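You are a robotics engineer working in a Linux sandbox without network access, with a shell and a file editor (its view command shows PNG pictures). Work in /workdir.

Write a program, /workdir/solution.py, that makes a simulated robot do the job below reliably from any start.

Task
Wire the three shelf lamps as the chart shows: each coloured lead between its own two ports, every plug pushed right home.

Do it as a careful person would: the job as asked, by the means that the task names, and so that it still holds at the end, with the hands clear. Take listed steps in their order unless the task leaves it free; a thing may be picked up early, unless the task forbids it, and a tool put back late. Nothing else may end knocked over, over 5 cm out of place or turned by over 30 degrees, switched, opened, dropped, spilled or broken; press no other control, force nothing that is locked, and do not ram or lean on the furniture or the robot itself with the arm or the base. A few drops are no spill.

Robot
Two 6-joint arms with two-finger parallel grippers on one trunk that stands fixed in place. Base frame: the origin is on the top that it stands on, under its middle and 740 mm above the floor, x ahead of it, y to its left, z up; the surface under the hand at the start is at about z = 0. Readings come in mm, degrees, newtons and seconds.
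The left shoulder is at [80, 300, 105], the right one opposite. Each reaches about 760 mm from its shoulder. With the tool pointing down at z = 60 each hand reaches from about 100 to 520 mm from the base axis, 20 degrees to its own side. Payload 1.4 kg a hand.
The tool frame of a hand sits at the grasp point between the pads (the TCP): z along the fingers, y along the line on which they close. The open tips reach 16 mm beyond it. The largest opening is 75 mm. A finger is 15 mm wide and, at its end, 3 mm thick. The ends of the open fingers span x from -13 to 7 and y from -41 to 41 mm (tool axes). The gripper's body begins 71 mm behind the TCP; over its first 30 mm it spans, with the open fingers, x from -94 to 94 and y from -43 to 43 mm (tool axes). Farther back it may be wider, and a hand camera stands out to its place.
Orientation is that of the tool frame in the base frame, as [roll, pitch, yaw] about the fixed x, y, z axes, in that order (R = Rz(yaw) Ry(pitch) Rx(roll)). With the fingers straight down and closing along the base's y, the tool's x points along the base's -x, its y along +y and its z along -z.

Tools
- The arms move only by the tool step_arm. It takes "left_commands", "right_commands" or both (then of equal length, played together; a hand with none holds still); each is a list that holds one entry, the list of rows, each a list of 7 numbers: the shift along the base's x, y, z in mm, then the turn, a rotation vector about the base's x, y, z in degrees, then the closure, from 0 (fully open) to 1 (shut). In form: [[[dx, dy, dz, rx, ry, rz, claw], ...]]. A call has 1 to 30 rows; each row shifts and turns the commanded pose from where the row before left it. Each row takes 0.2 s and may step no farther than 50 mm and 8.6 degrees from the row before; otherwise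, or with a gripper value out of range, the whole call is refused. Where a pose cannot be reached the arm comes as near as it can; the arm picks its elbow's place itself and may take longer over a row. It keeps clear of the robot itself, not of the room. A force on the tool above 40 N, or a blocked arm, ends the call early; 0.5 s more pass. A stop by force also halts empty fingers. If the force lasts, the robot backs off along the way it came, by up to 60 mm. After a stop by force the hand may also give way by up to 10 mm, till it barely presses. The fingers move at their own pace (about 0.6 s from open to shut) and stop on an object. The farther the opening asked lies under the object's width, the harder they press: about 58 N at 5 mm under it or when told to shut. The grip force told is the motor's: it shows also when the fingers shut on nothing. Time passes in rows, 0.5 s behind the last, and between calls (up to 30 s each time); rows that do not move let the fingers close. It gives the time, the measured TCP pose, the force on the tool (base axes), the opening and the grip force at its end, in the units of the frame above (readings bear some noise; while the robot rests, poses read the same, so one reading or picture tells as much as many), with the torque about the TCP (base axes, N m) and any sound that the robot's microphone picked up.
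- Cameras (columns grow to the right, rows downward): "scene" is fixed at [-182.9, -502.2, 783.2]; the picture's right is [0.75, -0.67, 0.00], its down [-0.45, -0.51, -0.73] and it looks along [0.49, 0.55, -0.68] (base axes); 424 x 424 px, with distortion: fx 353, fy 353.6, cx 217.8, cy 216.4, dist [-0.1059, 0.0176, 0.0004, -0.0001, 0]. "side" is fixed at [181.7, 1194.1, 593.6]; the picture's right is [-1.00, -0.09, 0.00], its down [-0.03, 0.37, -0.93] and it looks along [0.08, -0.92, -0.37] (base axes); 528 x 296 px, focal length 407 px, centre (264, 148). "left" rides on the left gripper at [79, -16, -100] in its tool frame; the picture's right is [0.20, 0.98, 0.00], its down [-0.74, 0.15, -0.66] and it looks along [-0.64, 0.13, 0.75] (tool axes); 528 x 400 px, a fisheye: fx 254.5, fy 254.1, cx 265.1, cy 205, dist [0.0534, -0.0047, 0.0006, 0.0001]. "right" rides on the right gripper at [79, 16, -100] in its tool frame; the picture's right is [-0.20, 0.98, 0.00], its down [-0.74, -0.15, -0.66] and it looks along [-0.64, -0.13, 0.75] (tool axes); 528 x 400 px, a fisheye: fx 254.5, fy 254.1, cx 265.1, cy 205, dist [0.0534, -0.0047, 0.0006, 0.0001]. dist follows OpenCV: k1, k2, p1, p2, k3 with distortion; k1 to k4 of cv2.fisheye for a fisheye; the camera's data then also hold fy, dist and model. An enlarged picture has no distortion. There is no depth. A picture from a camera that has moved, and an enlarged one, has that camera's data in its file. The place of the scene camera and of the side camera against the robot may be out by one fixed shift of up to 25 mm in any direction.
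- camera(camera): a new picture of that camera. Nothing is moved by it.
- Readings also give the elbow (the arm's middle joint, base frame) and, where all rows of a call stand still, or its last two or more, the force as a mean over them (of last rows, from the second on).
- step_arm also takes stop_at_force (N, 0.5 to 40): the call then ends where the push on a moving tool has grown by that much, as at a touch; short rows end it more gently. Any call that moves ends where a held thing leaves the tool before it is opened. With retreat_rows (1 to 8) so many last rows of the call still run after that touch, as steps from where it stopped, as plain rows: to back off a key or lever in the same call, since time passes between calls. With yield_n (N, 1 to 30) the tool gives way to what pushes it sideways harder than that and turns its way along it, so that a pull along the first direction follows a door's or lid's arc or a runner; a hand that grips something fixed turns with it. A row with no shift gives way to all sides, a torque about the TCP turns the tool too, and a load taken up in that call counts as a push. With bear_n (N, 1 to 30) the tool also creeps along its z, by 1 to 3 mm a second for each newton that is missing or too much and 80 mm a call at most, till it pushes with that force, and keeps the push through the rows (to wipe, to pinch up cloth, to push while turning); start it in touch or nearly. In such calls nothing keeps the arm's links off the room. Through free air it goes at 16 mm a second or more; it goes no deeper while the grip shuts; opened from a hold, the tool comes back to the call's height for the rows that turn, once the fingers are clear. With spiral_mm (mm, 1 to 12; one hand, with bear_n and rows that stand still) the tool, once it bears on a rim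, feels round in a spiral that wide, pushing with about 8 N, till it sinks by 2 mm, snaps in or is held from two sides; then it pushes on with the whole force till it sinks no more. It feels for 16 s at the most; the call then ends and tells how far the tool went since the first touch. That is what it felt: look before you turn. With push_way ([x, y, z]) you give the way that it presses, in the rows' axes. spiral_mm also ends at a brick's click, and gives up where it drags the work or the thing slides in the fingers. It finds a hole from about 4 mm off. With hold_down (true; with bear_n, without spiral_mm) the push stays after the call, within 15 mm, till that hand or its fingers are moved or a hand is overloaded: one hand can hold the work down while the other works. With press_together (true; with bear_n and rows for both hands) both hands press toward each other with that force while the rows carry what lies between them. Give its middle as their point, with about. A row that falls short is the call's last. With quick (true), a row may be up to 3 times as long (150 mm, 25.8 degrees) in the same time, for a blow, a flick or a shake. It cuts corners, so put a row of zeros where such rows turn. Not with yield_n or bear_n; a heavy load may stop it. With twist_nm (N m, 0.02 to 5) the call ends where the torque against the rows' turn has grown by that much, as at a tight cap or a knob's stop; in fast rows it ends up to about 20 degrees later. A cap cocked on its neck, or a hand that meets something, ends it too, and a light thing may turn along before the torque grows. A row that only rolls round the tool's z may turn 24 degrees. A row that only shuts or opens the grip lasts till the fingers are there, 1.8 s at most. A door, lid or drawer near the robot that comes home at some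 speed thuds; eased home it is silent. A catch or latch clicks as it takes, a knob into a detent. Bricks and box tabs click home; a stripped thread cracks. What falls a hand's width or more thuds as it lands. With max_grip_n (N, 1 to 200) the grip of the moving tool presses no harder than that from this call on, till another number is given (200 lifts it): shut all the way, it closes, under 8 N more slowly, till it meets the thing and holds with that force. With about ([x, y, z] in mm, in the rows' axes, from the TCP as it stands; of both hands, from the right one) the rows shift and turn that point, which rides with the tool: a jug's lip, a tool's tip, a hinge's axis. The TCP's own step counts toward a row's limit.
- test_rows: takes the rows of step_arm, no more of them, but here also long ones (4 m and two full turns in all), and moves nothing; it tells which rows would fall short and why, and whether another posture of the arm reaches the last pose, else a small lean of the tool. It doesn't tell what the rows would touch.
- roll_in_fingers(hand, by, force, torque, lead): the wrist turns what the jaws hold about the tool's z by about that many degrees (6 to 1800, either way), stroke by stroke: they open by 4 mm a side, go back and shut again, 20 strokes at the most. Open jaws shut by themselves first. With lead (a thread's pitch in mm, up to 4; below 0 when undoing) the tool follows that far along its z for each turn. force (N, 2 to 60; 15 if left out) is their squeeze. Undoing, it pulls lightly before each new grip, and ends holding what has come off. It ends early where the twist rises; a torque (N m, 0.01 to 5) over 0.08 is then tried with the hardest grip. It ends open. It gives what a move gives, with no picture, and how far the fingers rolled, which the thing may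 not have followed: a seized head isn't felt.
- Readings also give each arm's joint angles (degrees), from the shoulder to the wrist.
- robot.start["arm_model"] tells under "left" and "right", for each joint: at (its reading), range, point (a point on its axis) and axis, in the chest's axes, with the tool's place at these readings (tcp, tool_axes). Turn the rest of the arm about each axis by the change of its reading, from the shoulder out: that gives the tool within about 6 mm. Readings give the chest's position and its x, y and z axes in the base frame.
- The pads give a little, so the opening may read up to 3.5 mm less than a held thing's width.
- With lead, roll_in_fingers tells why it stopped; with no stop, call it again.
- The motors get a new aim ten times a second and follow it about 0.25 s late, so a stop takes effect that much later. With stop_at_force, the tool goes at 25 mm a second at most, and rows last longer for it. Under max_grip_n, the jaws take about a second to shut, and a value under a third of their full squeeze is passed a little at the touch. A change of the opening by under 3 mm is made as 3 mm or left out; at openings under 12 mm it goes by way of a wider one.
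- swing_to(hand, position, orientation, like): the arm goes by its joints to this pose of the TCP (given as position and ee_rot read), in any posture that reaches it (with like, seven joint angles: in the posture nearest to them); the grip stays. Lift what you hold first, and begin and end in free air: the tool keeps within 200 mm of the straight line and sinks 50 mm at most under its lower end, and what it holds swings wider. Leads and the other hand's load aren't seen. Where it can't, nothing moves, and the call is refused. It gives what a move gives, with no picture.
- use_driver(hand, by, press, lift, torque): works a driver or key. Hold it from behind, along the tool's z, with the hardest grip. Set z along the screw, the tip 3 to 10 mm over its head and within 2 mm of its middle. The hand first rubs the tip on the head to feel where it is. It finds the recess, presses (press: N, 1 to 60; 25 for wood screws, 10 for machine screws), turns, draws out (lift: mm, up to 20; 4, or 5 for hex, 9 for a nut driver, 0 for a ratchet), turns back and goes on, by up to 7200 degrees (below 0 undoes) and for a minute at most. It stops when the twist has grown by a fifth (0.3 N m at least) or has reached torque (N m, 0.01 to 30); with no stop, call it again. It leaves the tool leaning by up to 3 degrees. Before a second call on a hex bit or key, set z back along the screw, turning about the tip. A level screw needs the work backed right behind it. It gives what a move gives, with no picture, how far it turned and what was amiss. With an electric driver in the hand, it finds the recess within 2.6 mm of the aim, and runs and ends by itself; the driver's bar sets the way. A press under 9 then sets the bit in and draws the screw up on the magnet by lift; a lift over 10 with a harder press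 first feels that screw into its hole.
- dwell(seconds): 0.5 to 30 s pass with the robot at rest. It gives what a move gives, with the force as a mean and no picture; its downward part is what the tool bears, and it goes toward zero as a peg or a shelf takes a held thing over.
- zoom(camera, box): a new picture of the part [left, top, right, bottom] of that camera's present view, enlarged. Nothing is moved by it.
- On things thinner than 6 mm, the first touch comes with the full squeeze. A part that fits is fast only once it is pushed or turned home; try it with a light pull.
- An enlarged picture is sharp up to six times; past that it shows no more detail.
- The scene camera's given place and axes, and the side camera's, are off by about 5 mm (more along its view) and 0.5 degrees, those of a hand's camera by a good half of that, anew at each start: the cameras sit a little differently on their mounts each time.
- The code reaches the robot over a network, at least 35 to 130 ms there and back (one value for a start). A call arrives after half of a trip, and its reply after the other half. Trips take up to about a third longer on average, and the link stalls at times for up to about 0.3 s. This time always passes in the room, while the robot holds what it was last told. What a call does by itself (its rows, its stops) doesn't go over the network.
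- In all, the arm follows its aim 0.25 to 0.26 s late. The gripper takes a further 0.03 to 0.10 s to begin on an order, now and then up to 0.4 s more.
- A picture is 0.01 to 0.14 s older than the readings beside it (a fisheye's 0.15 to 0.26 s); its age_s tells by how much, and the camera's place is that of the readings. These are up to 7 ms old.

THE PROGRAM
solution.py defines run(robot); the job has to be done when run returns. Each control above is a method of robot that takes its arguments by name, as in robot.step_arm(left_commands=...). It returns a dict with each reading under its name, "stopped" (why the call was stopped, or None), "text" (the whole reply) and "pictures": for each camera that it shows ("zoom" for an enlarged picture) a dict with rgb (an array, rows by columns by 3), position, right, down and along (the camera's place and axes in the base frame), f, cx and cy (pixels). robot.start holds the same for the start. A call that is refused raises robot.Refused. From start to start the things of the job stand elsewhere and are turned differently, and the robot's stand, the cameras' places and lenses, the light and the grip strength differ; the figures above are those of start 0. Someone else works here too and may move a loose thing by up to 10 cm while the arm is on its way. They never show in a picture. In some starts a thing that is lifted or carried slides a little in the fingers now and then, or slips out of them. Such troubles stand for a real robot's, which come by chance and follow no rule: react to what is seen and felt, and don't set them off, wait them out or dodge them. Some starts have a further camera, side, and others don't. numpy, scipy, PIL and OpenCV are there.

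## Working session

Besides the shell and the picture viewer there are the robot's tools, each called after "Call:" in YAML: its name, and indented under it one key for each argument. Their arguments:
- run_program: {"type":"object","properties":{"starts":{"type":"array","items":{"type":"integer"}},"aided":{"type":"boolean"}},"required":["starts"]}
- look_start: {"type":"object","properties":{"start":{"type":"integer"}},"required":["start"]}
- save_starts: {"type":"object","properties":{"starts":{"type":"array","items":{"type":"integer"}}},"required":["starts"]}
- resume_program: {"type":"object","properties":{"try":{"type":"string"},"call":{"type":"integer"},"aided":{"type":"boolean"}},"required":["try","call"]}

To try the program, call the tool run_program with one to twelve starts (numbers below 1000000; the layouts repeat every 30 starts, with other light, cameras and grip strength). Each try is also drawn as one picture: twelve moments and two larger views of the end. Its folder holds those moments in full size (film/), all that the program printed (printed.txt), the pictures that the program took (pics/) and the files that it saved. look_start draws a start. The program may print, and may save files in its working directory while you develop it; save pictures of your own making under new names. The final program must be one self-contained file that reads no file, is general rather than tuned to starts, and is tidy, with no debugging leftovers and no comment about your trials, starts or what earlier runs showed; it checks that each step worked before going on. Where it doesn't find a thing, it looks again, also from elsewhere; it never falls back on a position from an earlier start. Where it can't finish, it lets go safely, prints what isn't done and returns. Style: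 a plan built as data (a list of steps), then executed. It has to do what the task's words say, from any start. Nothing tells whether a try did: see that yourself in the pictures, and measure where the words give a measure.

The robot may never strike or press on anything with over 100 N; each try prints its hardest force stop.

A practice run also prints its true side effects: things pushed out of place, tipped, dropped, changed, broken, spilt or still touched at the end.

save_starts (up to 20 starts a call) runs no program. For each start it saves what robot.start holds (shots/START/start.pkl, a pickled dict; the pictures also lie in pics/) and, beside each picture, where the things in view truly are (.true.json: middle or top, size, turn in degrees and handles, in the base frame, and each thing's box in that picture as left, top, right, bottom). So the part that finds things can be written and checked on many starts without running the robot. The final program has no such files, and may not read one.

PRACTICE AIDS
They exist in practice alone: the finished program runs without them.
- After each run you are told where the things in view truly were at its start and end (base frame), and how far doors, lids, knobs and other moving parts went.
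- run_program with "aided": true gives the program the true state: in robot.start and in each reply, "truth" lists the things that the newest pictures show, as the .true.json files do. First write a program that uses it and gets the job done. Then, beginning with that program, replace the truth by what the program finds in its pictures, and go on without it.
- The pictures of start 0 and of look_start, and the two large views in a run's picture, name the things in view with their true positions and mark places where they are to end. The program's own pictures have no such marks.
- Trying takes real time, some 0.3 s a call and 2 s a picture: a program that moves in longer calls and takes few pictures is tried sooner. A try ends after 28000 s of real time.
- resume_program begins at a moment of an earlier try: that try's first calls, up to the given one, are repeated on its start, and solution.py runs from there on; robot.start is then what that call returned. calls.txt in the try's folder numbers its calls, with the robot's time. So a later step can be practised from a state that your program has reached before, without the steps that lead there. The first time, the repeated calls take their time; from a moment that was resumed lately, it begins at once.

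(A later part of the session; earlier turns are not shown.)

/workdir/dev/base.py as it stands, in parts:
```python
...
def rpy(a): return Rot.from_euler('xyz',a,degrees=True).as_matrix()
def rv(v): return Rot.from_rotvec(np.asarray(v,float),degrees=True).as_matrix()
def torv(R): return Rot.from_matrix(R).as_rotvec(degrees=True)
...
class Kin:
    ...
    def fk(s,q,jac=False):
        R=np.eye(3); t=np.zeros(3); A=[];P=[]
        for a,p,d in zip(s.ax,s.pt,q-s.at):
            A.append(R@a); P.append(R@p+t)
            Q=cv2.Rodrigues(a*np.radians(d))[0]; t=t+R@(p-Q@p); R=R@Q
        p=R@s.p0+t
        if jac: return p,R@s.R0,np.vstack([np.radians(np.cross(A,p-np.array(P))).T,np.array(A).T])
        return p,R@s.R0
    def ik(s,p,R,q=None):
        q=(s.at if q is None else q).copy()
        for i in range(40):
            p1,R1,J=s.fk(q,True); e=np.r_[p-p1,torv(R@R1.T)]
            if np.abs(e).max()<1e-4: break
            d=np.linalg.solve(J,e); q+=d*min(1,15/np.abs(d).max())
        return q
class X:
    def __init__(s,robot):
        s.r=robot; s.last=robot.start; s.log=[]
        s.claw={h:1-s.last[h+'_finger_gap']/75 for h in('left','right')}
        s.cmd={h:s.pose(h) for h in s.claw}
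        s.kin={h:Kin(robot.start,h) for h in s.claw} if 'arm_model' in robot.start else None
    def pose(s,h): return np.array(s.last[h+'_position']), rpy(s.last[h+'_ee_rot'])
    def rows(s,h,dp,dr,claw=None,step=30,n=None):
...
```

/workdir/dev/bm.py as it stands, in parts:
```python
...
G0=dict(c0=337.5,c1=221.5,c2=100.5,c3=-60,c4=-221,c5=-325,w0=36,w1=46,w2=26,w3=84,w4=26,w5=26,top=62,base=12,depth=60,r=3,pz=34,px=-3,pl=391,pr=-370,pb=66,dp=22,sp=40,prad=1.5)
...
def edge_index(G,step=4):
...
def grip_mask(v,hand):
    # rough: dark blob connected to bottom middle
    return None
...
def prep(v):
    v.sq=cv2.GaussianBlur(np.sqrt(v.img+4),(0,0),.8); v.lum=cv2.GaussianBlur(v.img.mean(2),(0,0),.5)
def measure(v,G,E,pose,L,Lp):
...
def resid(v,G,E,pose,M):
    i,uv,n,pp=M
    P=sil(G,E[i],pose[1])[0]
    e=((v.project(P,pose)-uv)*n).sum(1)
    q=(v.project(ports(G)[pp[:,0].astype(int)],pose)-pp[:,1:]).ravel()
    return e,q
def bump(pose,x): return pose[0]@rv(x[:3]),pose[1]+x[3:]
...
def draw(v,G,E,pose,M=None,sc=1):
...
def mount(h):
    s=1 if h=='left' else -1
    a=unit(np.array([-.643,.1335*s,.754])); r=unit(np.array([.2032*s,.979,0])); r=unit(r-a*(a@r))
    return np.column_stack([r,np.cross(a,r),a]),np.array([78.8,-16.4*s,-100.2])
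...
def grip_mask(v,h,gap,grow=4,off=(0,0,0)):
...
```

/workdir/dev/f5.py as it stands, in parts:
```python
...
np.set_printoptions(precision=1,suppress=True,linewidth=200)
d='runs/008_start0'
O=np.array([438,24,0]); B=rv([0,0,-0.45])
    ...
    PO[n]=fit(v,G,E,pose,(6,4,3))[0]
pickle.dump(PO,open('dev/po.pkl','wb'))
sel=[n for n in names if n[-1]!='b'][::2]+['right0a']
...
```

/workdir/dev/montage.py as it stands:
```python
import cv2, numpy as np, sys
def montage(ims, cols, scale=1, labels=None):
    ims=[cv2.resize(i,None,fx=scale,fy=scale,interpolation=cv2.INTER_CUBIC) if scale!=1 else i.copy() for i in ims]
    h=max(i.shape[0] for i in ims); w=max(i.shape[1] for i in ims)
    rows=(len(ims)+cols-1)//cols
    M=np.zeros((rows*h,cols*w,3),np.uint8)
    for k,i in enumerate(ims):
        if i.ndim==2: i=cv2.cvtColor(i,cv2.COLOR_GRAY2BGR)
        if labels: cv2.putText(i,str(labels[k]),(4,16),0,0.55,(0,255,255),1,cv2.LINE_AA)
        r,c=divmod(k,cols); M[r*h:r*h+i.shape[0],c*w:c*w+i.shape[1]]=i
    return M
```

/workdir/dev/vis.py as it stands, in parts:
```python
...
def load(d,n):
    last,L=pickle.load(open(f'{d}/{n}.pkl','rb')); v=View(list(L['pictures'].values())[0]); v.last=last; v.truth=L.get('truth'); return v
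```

View /workdir/dev/v.png

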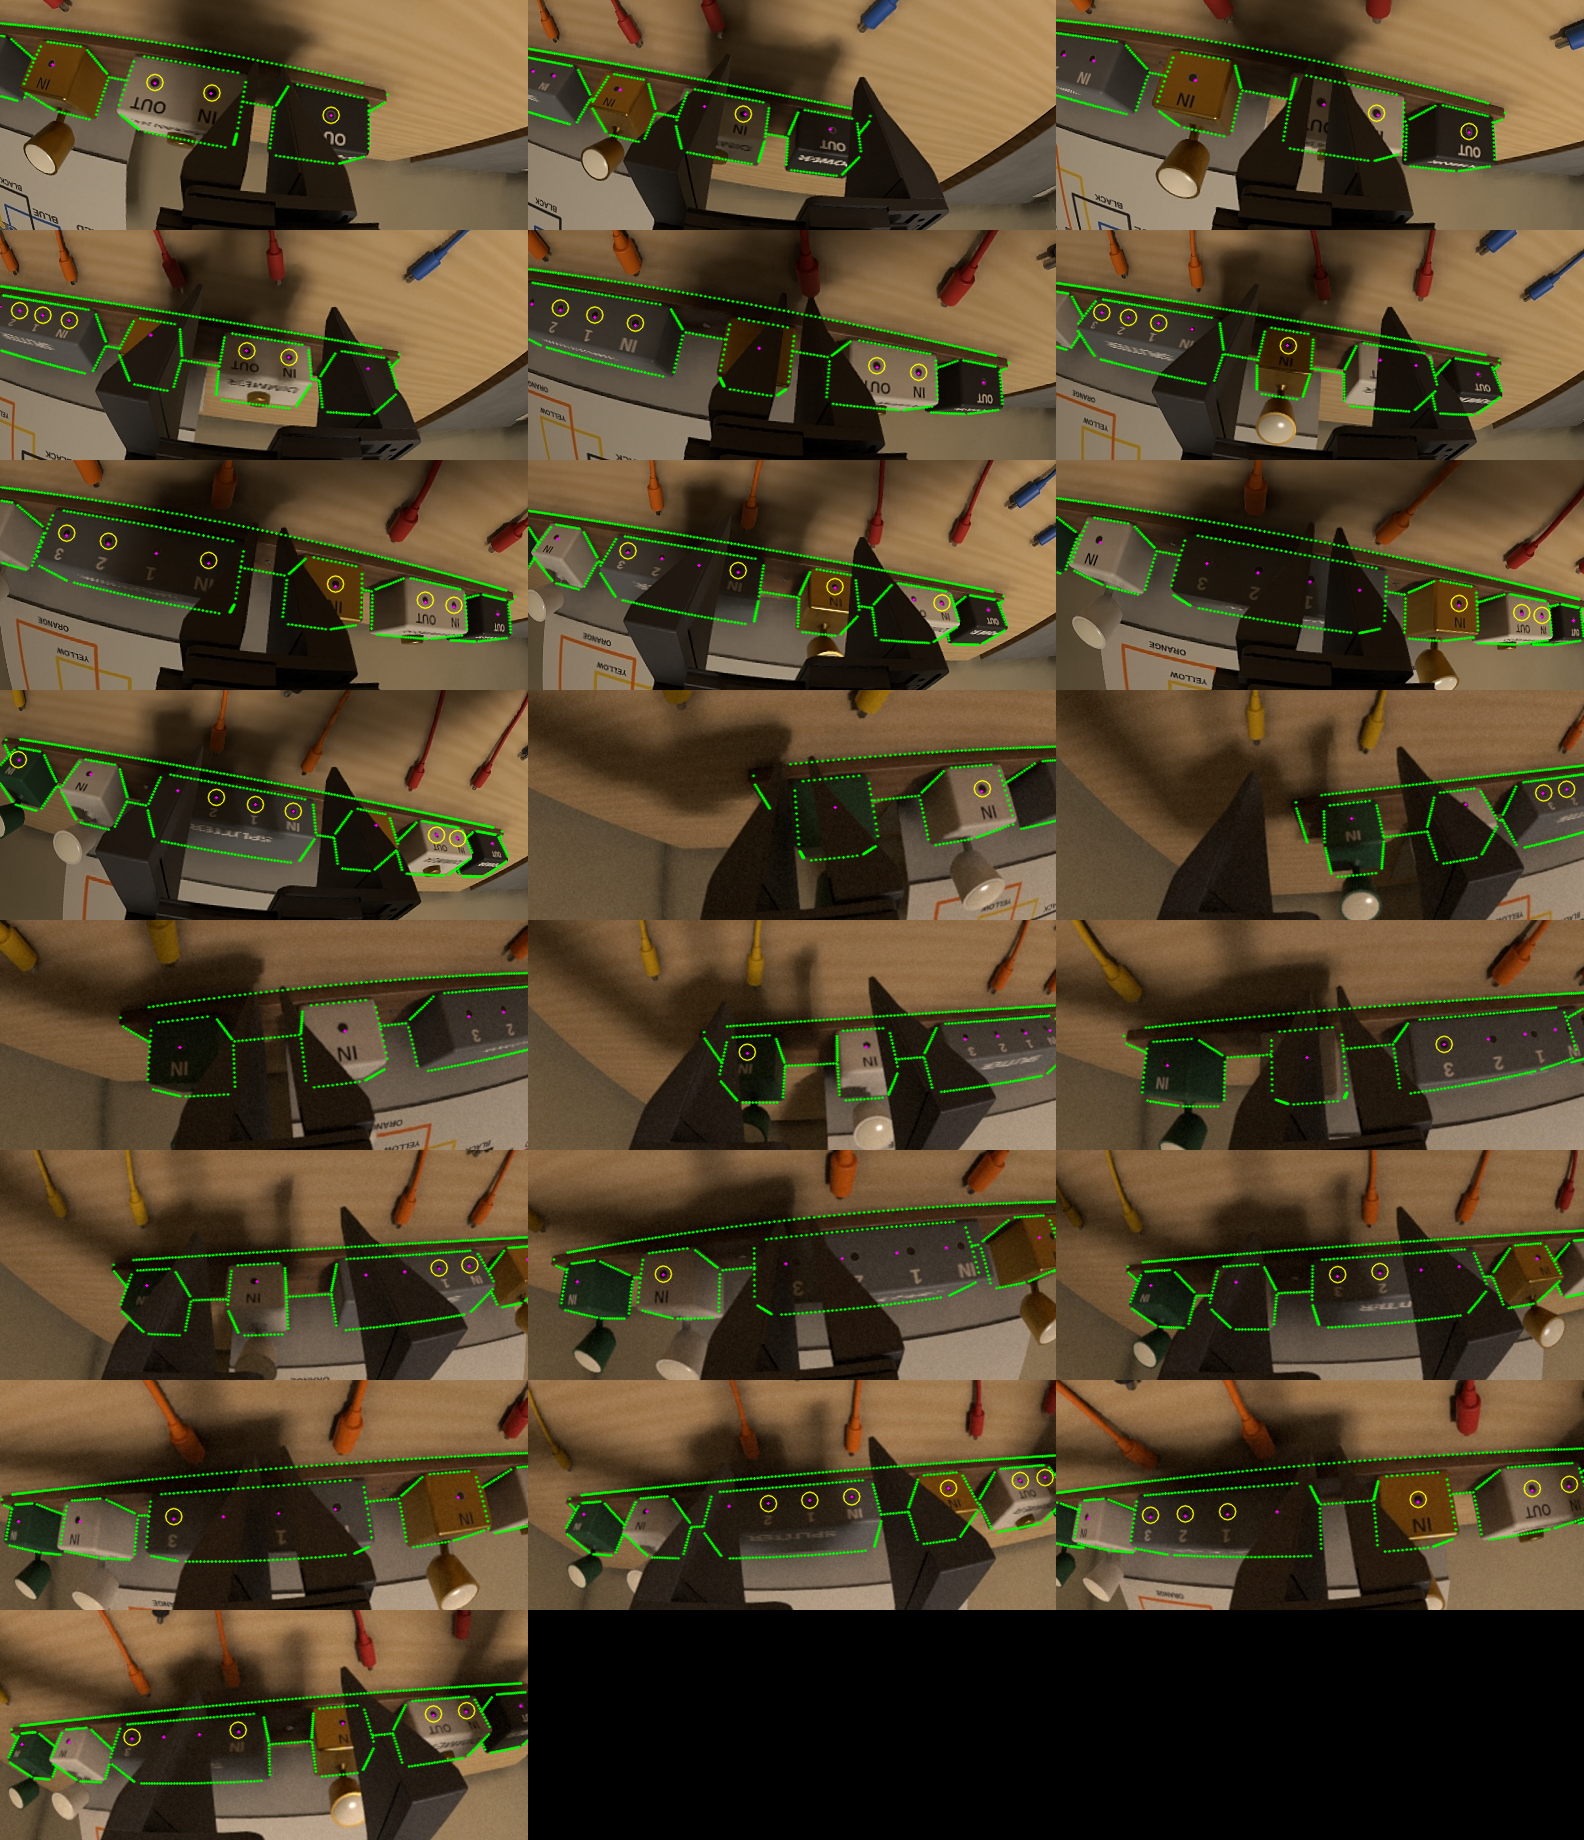

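```bash
cd /workdir; cat > dev/f6.py <<'E'
import sys; sys.path.insert(0,'dev')
from bm import *
from base import torv,rpy
from montage import montage
np.set_printoptions(precision=1,suppress=True,linewidth=200)
d='runs/008_start0'
G=dict(G0); G.update(c5=-334,pr=-388,pz=33); E=edge_index(G)
PO=pickle.load(open('dev/po.pkl','rb')); V={}
for n in PO:
    v=V[n]=load(d,n); prep(v); h=n[:-2]; v.mask=grip_mask(v,h,v.last[h+'_finger_gap'],5)
    if v.model=='fisheye': v.mask[np.hypot(*np.meshgrid(np.arange(528)-265,np.arange(400)-205))>262]=1
grp={n:[n,n[:-1]+'b'] if n[-1]=='a' else [n] for n in PO if n[-1]!='b'}
keys=[k for k in G if k not in('c3','sp','prad')]
for it,L in enumerate([10,8,6,5,4,4,3,3,2.5,2,2,2]):
    M={n:measure(V[n],G,E,PO[g],L*(1.3 if n[-1]=='b' else 1),max(2,L)) for g in grp for n in grp[g]}
    for sub in range(4):
        H=np.zeros((len(keys),)*2); b=np.zeros(len(keys)); st={}
        for g in grp:
            def f(G,pose):
                r=[resid(V[n],G,E,pose,M[n]) for n in grp[g]]; return np.concatenate([k[0] for k in r]+[k[1] for k in r])
            r=f(G,PO[g]); ne=sum(len(M[n][0]) for n in grp[g]); w=1/(1+(r/(L/4))**2); w[ne:]*=30
            Jp=np.column_stack([(f(G,bump(PO[g],e*1e-3))-r)/1e-3 for e in np.eye(6)])
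            Jg=np.column_stack([(f({**G,k:G[k]+1e-3},PO[g])-r)/1e-3 for k in keys])
            A=np.linalg.inv(Jp.T@(w[:,None]*Jp)+np.eye(6)*.01); C=Jp.T@(w[:,None]*Jg); bp=Jp.T@(w*r)
            H+=Jg.T@(w[:,None]*Jg)-C.T@A@C; b+=Jg.T@(w*r)-C.T@A@bp; st[g]=A,C,bp,r,ne
        dg=-np.linalg.solve(H+np.eye(len(keys))*(1 if it>1 else 1e3),b)
        for k,x in zip(keys,dg): G[k]+=x
        for g,(A,C,bp,r,ne) in st.items(): PO[g]=bump(PO[g],-A@(bp+C@dg))
    print(L,{k:round(float(x),1) for k,x in G.items()},np.median(np.abs(np.concatenate([s[3][:s[4]] for s in st.values()]))).round(2),np.median(np.abs(np.concatenate([s[3][s[4]:] for s in st.values()]))).round(2))
pickle.dump((G,PO),open('dev/po2.pkl','wb'))
O=np.array([438,24,0]); B=rv([0,0,-0.45])
for g in grp:
    v=V[g]; h=g[:-2]; R,p=B@PO[g][0],B@PO[g][1]+O; Rm,pm=mount(h)
    tcp=p-R@Rm.T@pm
    print(g,v.last[h+'_position'],'dR',torv(R@v.R.T),'dcam',p-v.p,'dtcp',tcp-v.last[h+'_position'],[len(M[n][3]) for n in grp[g]],np.median(np.abs(st[g][3])).round(2))
sel=['left0b','left2b','left3b','right1b','right3b','right5b']
cv2.imwrite('dev/v.png',montage([draw(V[n],G,E,PO[n[:-1]+'a'],M[n],1.5)[300:650] for n in sel],2,1))
E
time python3 dev/f6.py
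```

```text
10 {'c0': 337.3, 'c1': 221.5, 'c2': 100.5, 'c3': -60.0, 'c4': -221.8, 'c5': -333.9, 'w0': 36.2, 'w1': 46.7, 'w2': 26.8, 'w3': 84.0, 'w4': 26.2, 'w5': 26.1, 'top': 60.5, 'base': 11.6, 'depth': 60.4, 'r': 2.2, 'pz': 32.7, 'px': -1.6, 'pl': 391.0, 'pr': -388.1, 'pb': 66.1, 'dp': 22.2, 'sp': 40.0, 'prad': 1.5} 0.59 0.17
8 {'c0': 337.1, 'c1': 221.4, 'c2': 100.4, 'c3': -60.0, 'c4': -222.3, 'c5': -333.8, 'w0': 36.3, 'w1': 47.1, 'w2': 27.1, 'w3': 83.9, 'w4': 26.3, 'w5': 26.0, 'top': 60.0, 'base': 11.6, 'depth': 60.6, 'r': 2.1, 'pz': 32.8, 'px': -1.3, 'pl': 390.9, 'pr': -388.3, 'pb': 66.2, 'dp': 22.2, 'sp': 40.0, 'prad': 1.5} 0.48 0.14
6 {'c0': 334.6, 'c1': 220.0, 'c2': 100.0, 'c3': -60.0, 'c4': -224.8, 'c5': -338.7, 'w0': 37.0, 'w1': 47.5, 'w2': 27.5, 'w3': 84.7, 'w4': 27.6, 'w5': 27.1, 'top': 61.0, 'base': 11.3, 'depth': 62.1, 'r': 3.9, 'pz': 33.4, 'px': -0.3, 'pl': 389.0, 'pr': -397.7, 'pb': 69.3, 'dp': 22.0, 'sp': 40.0, 'prad': 1.5} 0.29 0.09
5 {'c0': 334.4, 'c1': 219.8, 'c2': 100.0, 'c3': -60.0, 'c4': -225.0, 'c5': -339.3, 'w0': 37.0, 'w1': 47.6, 'w2': 27.7, 'w3': 84.8, 'w4': 27.8, 'w5': 27.4, 'top': 61.2, 'base': 11.2, 'depth': 62.2, 'r': 4.3, 'pz': 33.6, 'px': -0.2, 'pl': 389.2, 'pr': -398.8, 'pb': 69.1, 'dp': 22.0, 'sp': 40.0, 'prad': 1.5} 0.24 0.08
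4 {'c0': 334.5, 'c1': 219.8, 'c2': 100.0, 'c3': -60.0, 'c4': -225.1, 'c5': -339.6, 'w0': 37.0, 'w1': 47.5, 'w2': 27.7, 'w3': 84.8, 'w4': 27.9, 'w5': 27.4, 'top': 61.5, 'base': 11.2, 'depth': 62.3, 'r': 4.4, 'pz': 33.7, 'px': -0.1, 'pl': 389.4, 'pr': -399.3, 'pb': 69.2, 'dp': 22.0, 'sp': 40.0, 'prad': 1.5} 0.2 0.07
4 {'c0': 334.5, 'c1': 219.9, 'c2': 100.0, 'c3': -60.0, 'c4': -225.1, 'c5': -339.6, 'w0': 37.0, 'w1': 47.5, 'w2': 27.7, 'w3': 84.8, 'w4': 27.9, 'w5': 27.4, 'top': 61.5, 'base': 11.2, 'depth': 62.3, 'r': 4.4, 'pz': 33.7, 'px': -0.0, 'pl': 389.5, 'pr': -399.4, 'pb': 69.3, 'dp': 22.0, 'sp': 40.0, 'prad': 1.5} 0.19 0.06
3 {'c0': 334.5, 'c1': 219.9, 'c2': 100.0, 'c3': -60.0, 'c4': -225.1, 'c5': -339.8, 'w0': 36.9, 'w1': 47.5, 'w2': 27.7, 'w3': 84.8, 'w4': 27.9, 'w5': 27.5, 'top': 61.6, 'base': 11.2, 'depth': 62.3, 'r': 4.3, 'pz': 33.8, 'px': 0.1, 'pl': 389.7, 'pr': -399.7, 'pb': 69.5, 'dp': 22.0, 'sp': 40.0, 'prad': 1.5} 0.17 0.06
3 {'c0': 334.6, 'c1': 219.9, 'c2': 100.0, 'c3': -60.0, 'c4': -225.1, 'c5': -339.8, 'w0': 37.0, 'w1': 47.5, 'w2': 27.7, 'w3': 84.8, 'w4': 27.9, 'w5': 27.5, 'top': 61.6, 'base': 11.2, 'depth': 62.3, 'r': 4.4, 'pz': 33.8, 'px': 0.1, 'pl': 389.8, 'pr': -399.8, 'pb': 69.5, 'dp': 22.0, 'sp': 40.0, 'prad': 1.5} 0.17 0.06
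2.5 {'c0': 334.6, 'c1': 219.9, 'c2': 100.0, 'c3': -60.0, 'c4': -225.1, 'c5': -339.9, 'w0': 36.9, 'w1': 47.5, 'w2': 27.7, 'w3': 84.8, 'w4': 27.9, 'w5': 27.5, 'top': 61.7, 'base': 11.2, 'depth': 62.3, 'r': 4.3, 'pz': 33.8, 'px': 0.2, 'pl': 390.0, 'pr': -399.9, 'pb': 69.9, 'dp': 22.0, 'sp': 40.0, 'prad': 1.5} 0.15 0.06
2 {'c0': 334.7, 'c1': 219.9, 'c2': 100.0, 'c3': -60.0, 'c4': -225.1, 'c5': -339.9, 'w0': 36.9, 'w1': 47.5, 'w2': 27.7, 'w3': 84.8, 'w4': 27.9, 'w5': 27.4, 'top': 61.8, 'base': 11.2, 'depth': 62.3, 'r': 4.3, 'pz': 33.9, 'px': 0.4, 'pl': 390.2, 'pr': -400.0, 'pb': 70.1, 'dp': 22.0, 'sp': 40.0, 'prad': 1.5} 0.13 0.06
2 {'c0': 334.7, 'c1': 219.9, 'c2': 100.0, 'c3': -60.0, 'c4': -225.1, 'c5': -339.9, 'w0': 36.9, 'w1': 47.5, 'w2': 27.7, 'w3': 84.8, 'w4': 28.0, 'w5': 27.4, 'top': 61.9, 'base': 11.2, 'depth': 62.3, 'r': 4.3, 'pz': 33.9, 'px': 0.4, 'pl': 390.3, 'pr': -400.2, 'pb': 70.2, 'dp': 22.0, 'sp': 40.0, 'prad': 1.5} 0.13 0.06
2 {'c0': 334.7, 'c1': 219.9, 'c2': 100.0, 'c3': -60.0, 'c4': -225.1, 'c5': -339.9, 'w0': 37.0, 'w1': 47.5, 'w2': 27.7, 'w3': 84.8, 'w4': 28.0, 'w5': 27.4, 'top': 61.9, 'base': 11.2, 'depth': 62.3, 'r': 4.3, 'pz': 33.9, 'px': 0.4, 'pl': 390.3, 'pr': -400.1, 'pb': 70.3, 'dp': 22.0, 'sp': 40.0, 'prad': 1.5} 0.13 0.06
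left0a [387.2, 299.9, 42.7] dR [-1.3 -1.8 -0.1] dcam [-5.7 -1.6  4.8] dtcp [-4.3 -2.1  8. ] [4, 3] 0.12
left0c [326.7, 299.4, 85.6] dR [-1.3 -2.   0.3] dcam [-3.6 -0.8  3.8] dtcp [-0.9 -1.7  6.8] [4] 0.09
left1a [389.5, 218.1, 43.5] dR [-1.5 -1.3 -0.3] dcam [-7.4 -3.3  5.1] dtcp [-6.  -4.4  7.6] [4, 3] 0.18
left1c [327.9, 224.2, 86.4] dR [-1.3 -1.4  0.2] dcam [-4.6 -2.5  5.1] dtcp [-2.8 -3.3  7. ] [5] 0.1
left2a [379.6, 142.8, 34.6] dR [-1.6 -0.9 -0.1] dcam [-8.6 -3.8  5. ] dtcp [-7.6 -4.7  6.5] [5, 3] 0.11
left2c [330.2, 142.9, 87.2] dR [-1.4 -1.1  0.1] dcam [-5.4 -2.4  4.9] dtcp [-4.1 -3.8  6.6] [4] 0.1
left3a [387.5, 61.1, 40.8] dR [-1.6 -0.7 -0.1] dcam [-9.6 -4.2  4.6] dtcp [-8.6 -5.   5.6] [6, 6] 0.12
left3c [332.5, 64.2, 88.8] dR [-1.4 -0.6  0.4] dcam [-5.5 -3.   5.6] dtcp [-5.1 -3.4  6.2] [5] 0.08
left4a [380.2, -15.1, 38.3] dR [-1.5 -0.2 -0. ] dcam [-10.3  -4.5   4.6] dtcp [-10.1  -5.4   4.3] [5, 3] 0.12
left4c [332.3, -17.8, 95.0] dR [-1.4 -0.3  0.2] dcam [-6.9 -4.   5.9] dtcp [-7.1 -5.   5.8] [7] 0.1
right0a [387.9, -331.2, 41.2] dR [-2.3  1.   2.6] dcam [ 0.2 -8.3 -1.6] dtcp [ 1.3 -5.4 -2.9] [1, 1] 0.21
right0c [327.8, -326.7, 86.6] dR [-1.1  0.3  3.2] dcam [ 0.1 -7.1 -5.1] dtcp [ 1.1 -3.6 -5.2] [2] 0.11
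right1a [389.1, -246.2, 41.1] dR [-2.4  0.6  2.9] dcam [ 0.8 -6.1 -2.2] dtcp [ 1.9 -2.8 -2.7] [3, 1] 0.12
right1c [329.8, -252.5, 86.2] dR [-1.6  0.6  3.4] dcam [ 1.3 -6.9 -3.7] dtcp [ 1.9 -4.2 -4.1] [5] 0.11
right2a [381.9, -171.5, 31.3] dR [-2.7  0.5  2.8] dcam [ 0.7 -6.5 -3.1] dtcp [ 1.8 -3.8 -3.2] [4, 3] 0.12
right2c [331.9, -173.2, 83.4] dR [-1.9  0.1  3.4] dcam [ 0.9 -5.6 -4.9] dtcp [ 2.  -3.6 -4.6] [3] 0.15
right3a [388.9, -88.2, 43.6] dR [-2.9  0.2  2.7] dcam [ 1.2 -6.3 -4. ] dtcp [ 2.6 -3.7 -3.6] [5, 4] 0.13
right3c [331.2, -93.1, 87.7] dR [-2.  -0.1  3.2] dcam [ 1.6 -6.3 -6.2] dtcp [ 3.2 -4.5 -5.4] [3] 0.18
right4a [380.8, -14.6, 34.2] dR [-2.9  0.2  2.8] dcam [ 1.2 -6.5 -5.1] dtcp [ 2.9 -4.  -4.8] [4, 1] 0.15
right4c [330.5, -13.9, 92.0] dR [-2.1  0.3  3.1] dcam [ 3.9 -5.6 -5.7] dtcp [ 4.9 -4.1 -5.3] [7] 0.16
right5a [382.3, 67.0, 38.8] dR [-3.   0.2  2.8] dcam [ 1.9 -6.5 -6.5] dtcp [ 3.4 -3.9 -6. ] [7, 2] 0.13
right5c [333.6, 66.7, 94.8] dR [-2.2 -0.2  3.3] dcam [ 2.7 -5.7 -8.4] dtcp [ 4.2 -3.7 -7.4] [5] 0.17Traceback (most recent call last):
  File "/workdir/dev/f6.py", line 37, in <module>
    cv2.imwrite('dev/v.png',montage([draw(V[n],G,E,PO[n[:-1]+'a'],M[n],1.5)[300:650] for n in sel],2,1))
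                                     ~~~~^^^^^^^^^^^^^^^^^^^^^^^^^^^^^^^^^^
  File "/workdir/dev/bm.py", line 97, in draw
    for u in M[3][:,1:]: cv2.circle(im,pt(u),130*sc,(0,255,255),1,cv2.LINE_AA,4)
                         ~~~~~~~~~~^^^^^^^^^^^^^^^^^^^^^^^^^^^^^^^^^^^^^^^^^^^^^
cv2.error: OpenCV(4.12.0) :-1: error: (-5:Bad argument) in function 'circle'
> Overload resolution failed:
>  - Argument 'radius' is required to be an integer
>  - Argument 'radius' is required to be an integer


real	0m21.272s
user	0m20.826s
sys	0m0.461s
```

View /workdir/dev/v.png

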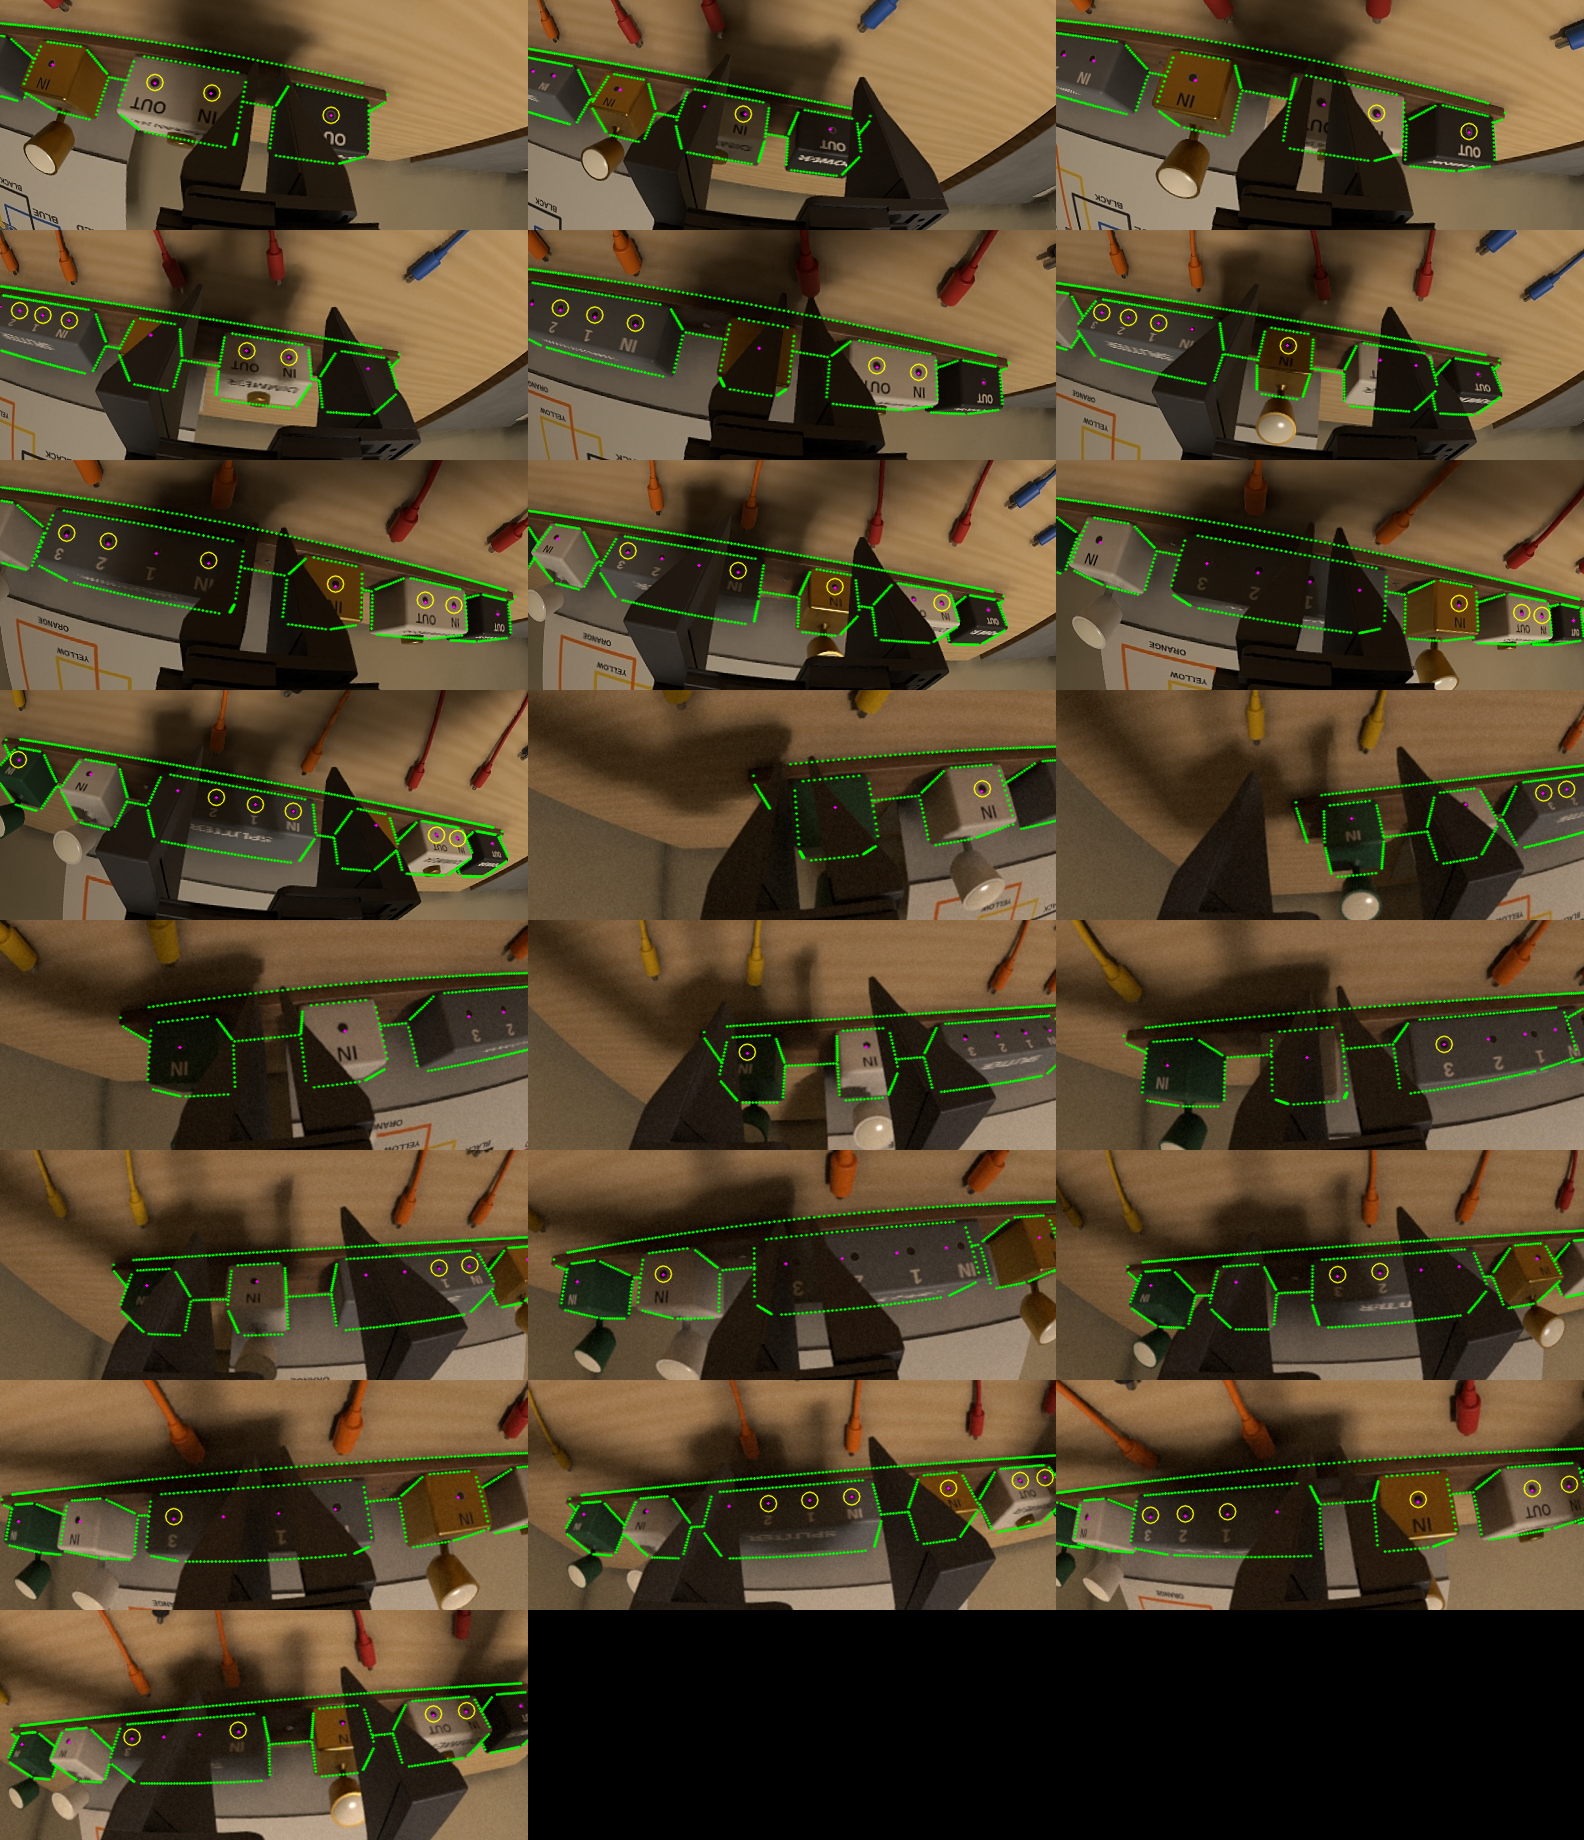

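```bash
cd /workdir; cat > dev/f7.py <<'E'
import sys; sys.path.insert(0,'dev')
from bm import *
from base import torv,rpy,Kin
np.set_printoptions(precision=2,suppress=True,linewidth=200)
d='runs/008_start0'
G,PO=pickle.load(open('dev/po2.pkl','rb')); st=pickle.load(open(d+'/start.pkl','rb')); log=pickle.load(open(d+'/log.pkl','rb'))
K={h:Kin(st,h) for h in('left','right')}
D=[]
for n in PO:
    if n[-1]=='b': continue
    v=load(d,n); h=n[:-2]; L=v.last
    q=K[h].ik(np.array(L[h+'_position']),rpy(L[h+'_ee_rot']),np.array(L[h+'_joint angles'])[[0,1,3,4,5,6]])
    c=[k for k in log if k[3]['time']==L['time']][0][2]; qc=K[h].ik(*c,q)
    D.append((n,h,q,PO[n],qc-q))
def res(x,mode):
    B=rv([0,0,x[2]]); O=np.array([438+x[0],24+x[1],0]); out=[]
    for n,h,q,(R,p),lag in D:
        y=x[3:][:24] if h=='left' else x[3:][24:]
        dq=y[:6].copy()
        if mode>=1: dq+=y[12:18]*(q-K[h].at)/100
        if mode>=2: dq+=y[18:24]*np.tanh(lag/.3)
        t,T=K[h].fk(q+dq); Rm,pm=mount(h)
        out+=[B@p+O-(t+T@(pm+y[6:9])),2*torv(B@R@(T@rv(y[9:12])@Rm).T)]
    pri=np.r_[[.5]*6,[1/3]*3,[3]*3,[.3]*6,[1]*6]*.4
    return np.r_[np.concatenate(out),x[3:]*np.r_[pri,pri]]
for mode in (0,1,2):
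    r=least_squares(res,np.zeros(51),args=(mode,)); e=r.fun[:len(D)*6].reshape(-1,6)/[1,1,1,2,2,2]
    print(mode,r.x[:3],'\n',r.x[3:].reshape(2,-1),'\n',e.std(0))
    if mode==0: print(e)
E
time python3 dev/f7.py
```

```text
0 [ 6.89 -1.75 -0.35] 
 [[ 0.06  0.43  0.07 -1.48 -1.44  0.54  0.16  0.18 -7.54 -0.28 -0.77 -0.02  0.    0.   -0.   -0.   -0.   -0.    0.   -0.    0.    0.    0.   -0.  ]
 [-0.28  1.04 -0.46  0.27  0.26 -3.79 -7.02 -0.63  3.75  0.52 -0.29 -0.11  0.    0.    0.    0.    0.    0.    0.    0.    0.    0.    0.    0.  ]] 
 [0.52 0.49 0.51 0.12 0.17 0.1 ]
[[ 0.22 -0.2   0.39 -0.11 -0.06  0.13]
 [-0.14  0.2  -0.35 -0.09 -0.27  0.07]
 [-0.15 -0.7   0.48 -0.11 -0.01 -0.1 ]
 [-0.3   0.09  0.3   0.14 -0.07 -0.05]
 [-0.35 -0.42 -0.02  0.02  0.03 -0.02]
 [ 0.08  0.69 -0.09  0.02 -0.14 -0.08]
 [-0.11 -0.18 -0.49 -0.   -0.1  -0.04]
 [ 0.78  1.1   0.08  0.09  0.    0.13]
 [-0.14 -0.55 -0.44  0.07  0.25  0.02]
 [ 0.11 -0.05  0.14  0.08  0.11 -0.07]
 [ 0.63 -0.94  0.43  0.06  0.26 -0.05]
 [-0.3   0.27 -1.06  0.2  -0.22 -0.06]
 [ 0.29  0.82  0.51  0.17  0.14  0.22]
 [ 0.06 -0.3   0.39 -0.15  0.05  0.06]
 [-0.39  0.13 -0.02  0.11  0.01  0.11]
 [-0.88  0.23 -0.27 -0.23 -0.26  0.03]
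 [-0.24  0.42 -0.01  0.07 -0.01 -0.01]
 [-0.45 -0.75 -0.6  -0.14 -0.36 -0.08]
 [-0.35  0.02 -0.33 -0.02  0.02  0.05]
 [ 1.77 -0.17  1.47 -0.15  0.26 -0.21]
 [-0.12  0.2  -0.23 -0.04  0.18  0.11]
 [-0.03  0.06 -0.28 -0.16 -0.19 -0.04]]
1 [ 6.44 -2.69 -0.42] 
 [[ 0.39  0.41 -0.01 -1.51 -1.33  0.79 -0.43  0.75 -7.3  -0.35 -0.56 -0.04 -0.15  1.31  0.73  0.43 -0.31 -0.37 -0.    0.    0.   -0.    0.    0.  ]
 [-0.3   0.93 -0.38  0.4   0.38 -3.8  -6.9  -1.02  4.16  0.48 -0.36 -0.1   0.04  0.3   0.03 -0.04 -0.99  0.26  0.    0.    0.    0.    0.    0.  ]] 
 [0.5  0.46 0.51 0.13 0.16 0.09]
2 [ 5.64 -3.67 -0.46] 
 [[ 0.49  0.07 -0.07 -0.88 -1.26  0.86 -0.56  0.11 -5.87 -0.21 -0.31 -0.02  0.    2.15  1.18  1.75  1.36 -0.1  -0.19  0.06  0.01 -0.25 -0.08 -0.08]
 [-0.41  0.84 -0.48  0.37  0.27 -3.86 -5.33 -1.49  3.95  0.48 -0.13 -0.09  0.09  0.31  0.11  0.11 -0.48  0.25 -0.08  0.02 -0.08 -0.09 -0.23 -0.02]] 
 [0.47 0.29 0.47 0.11 0.14 0.08]
real	0m11.215s
user	0m13.103s
sys	0m0.110s
```

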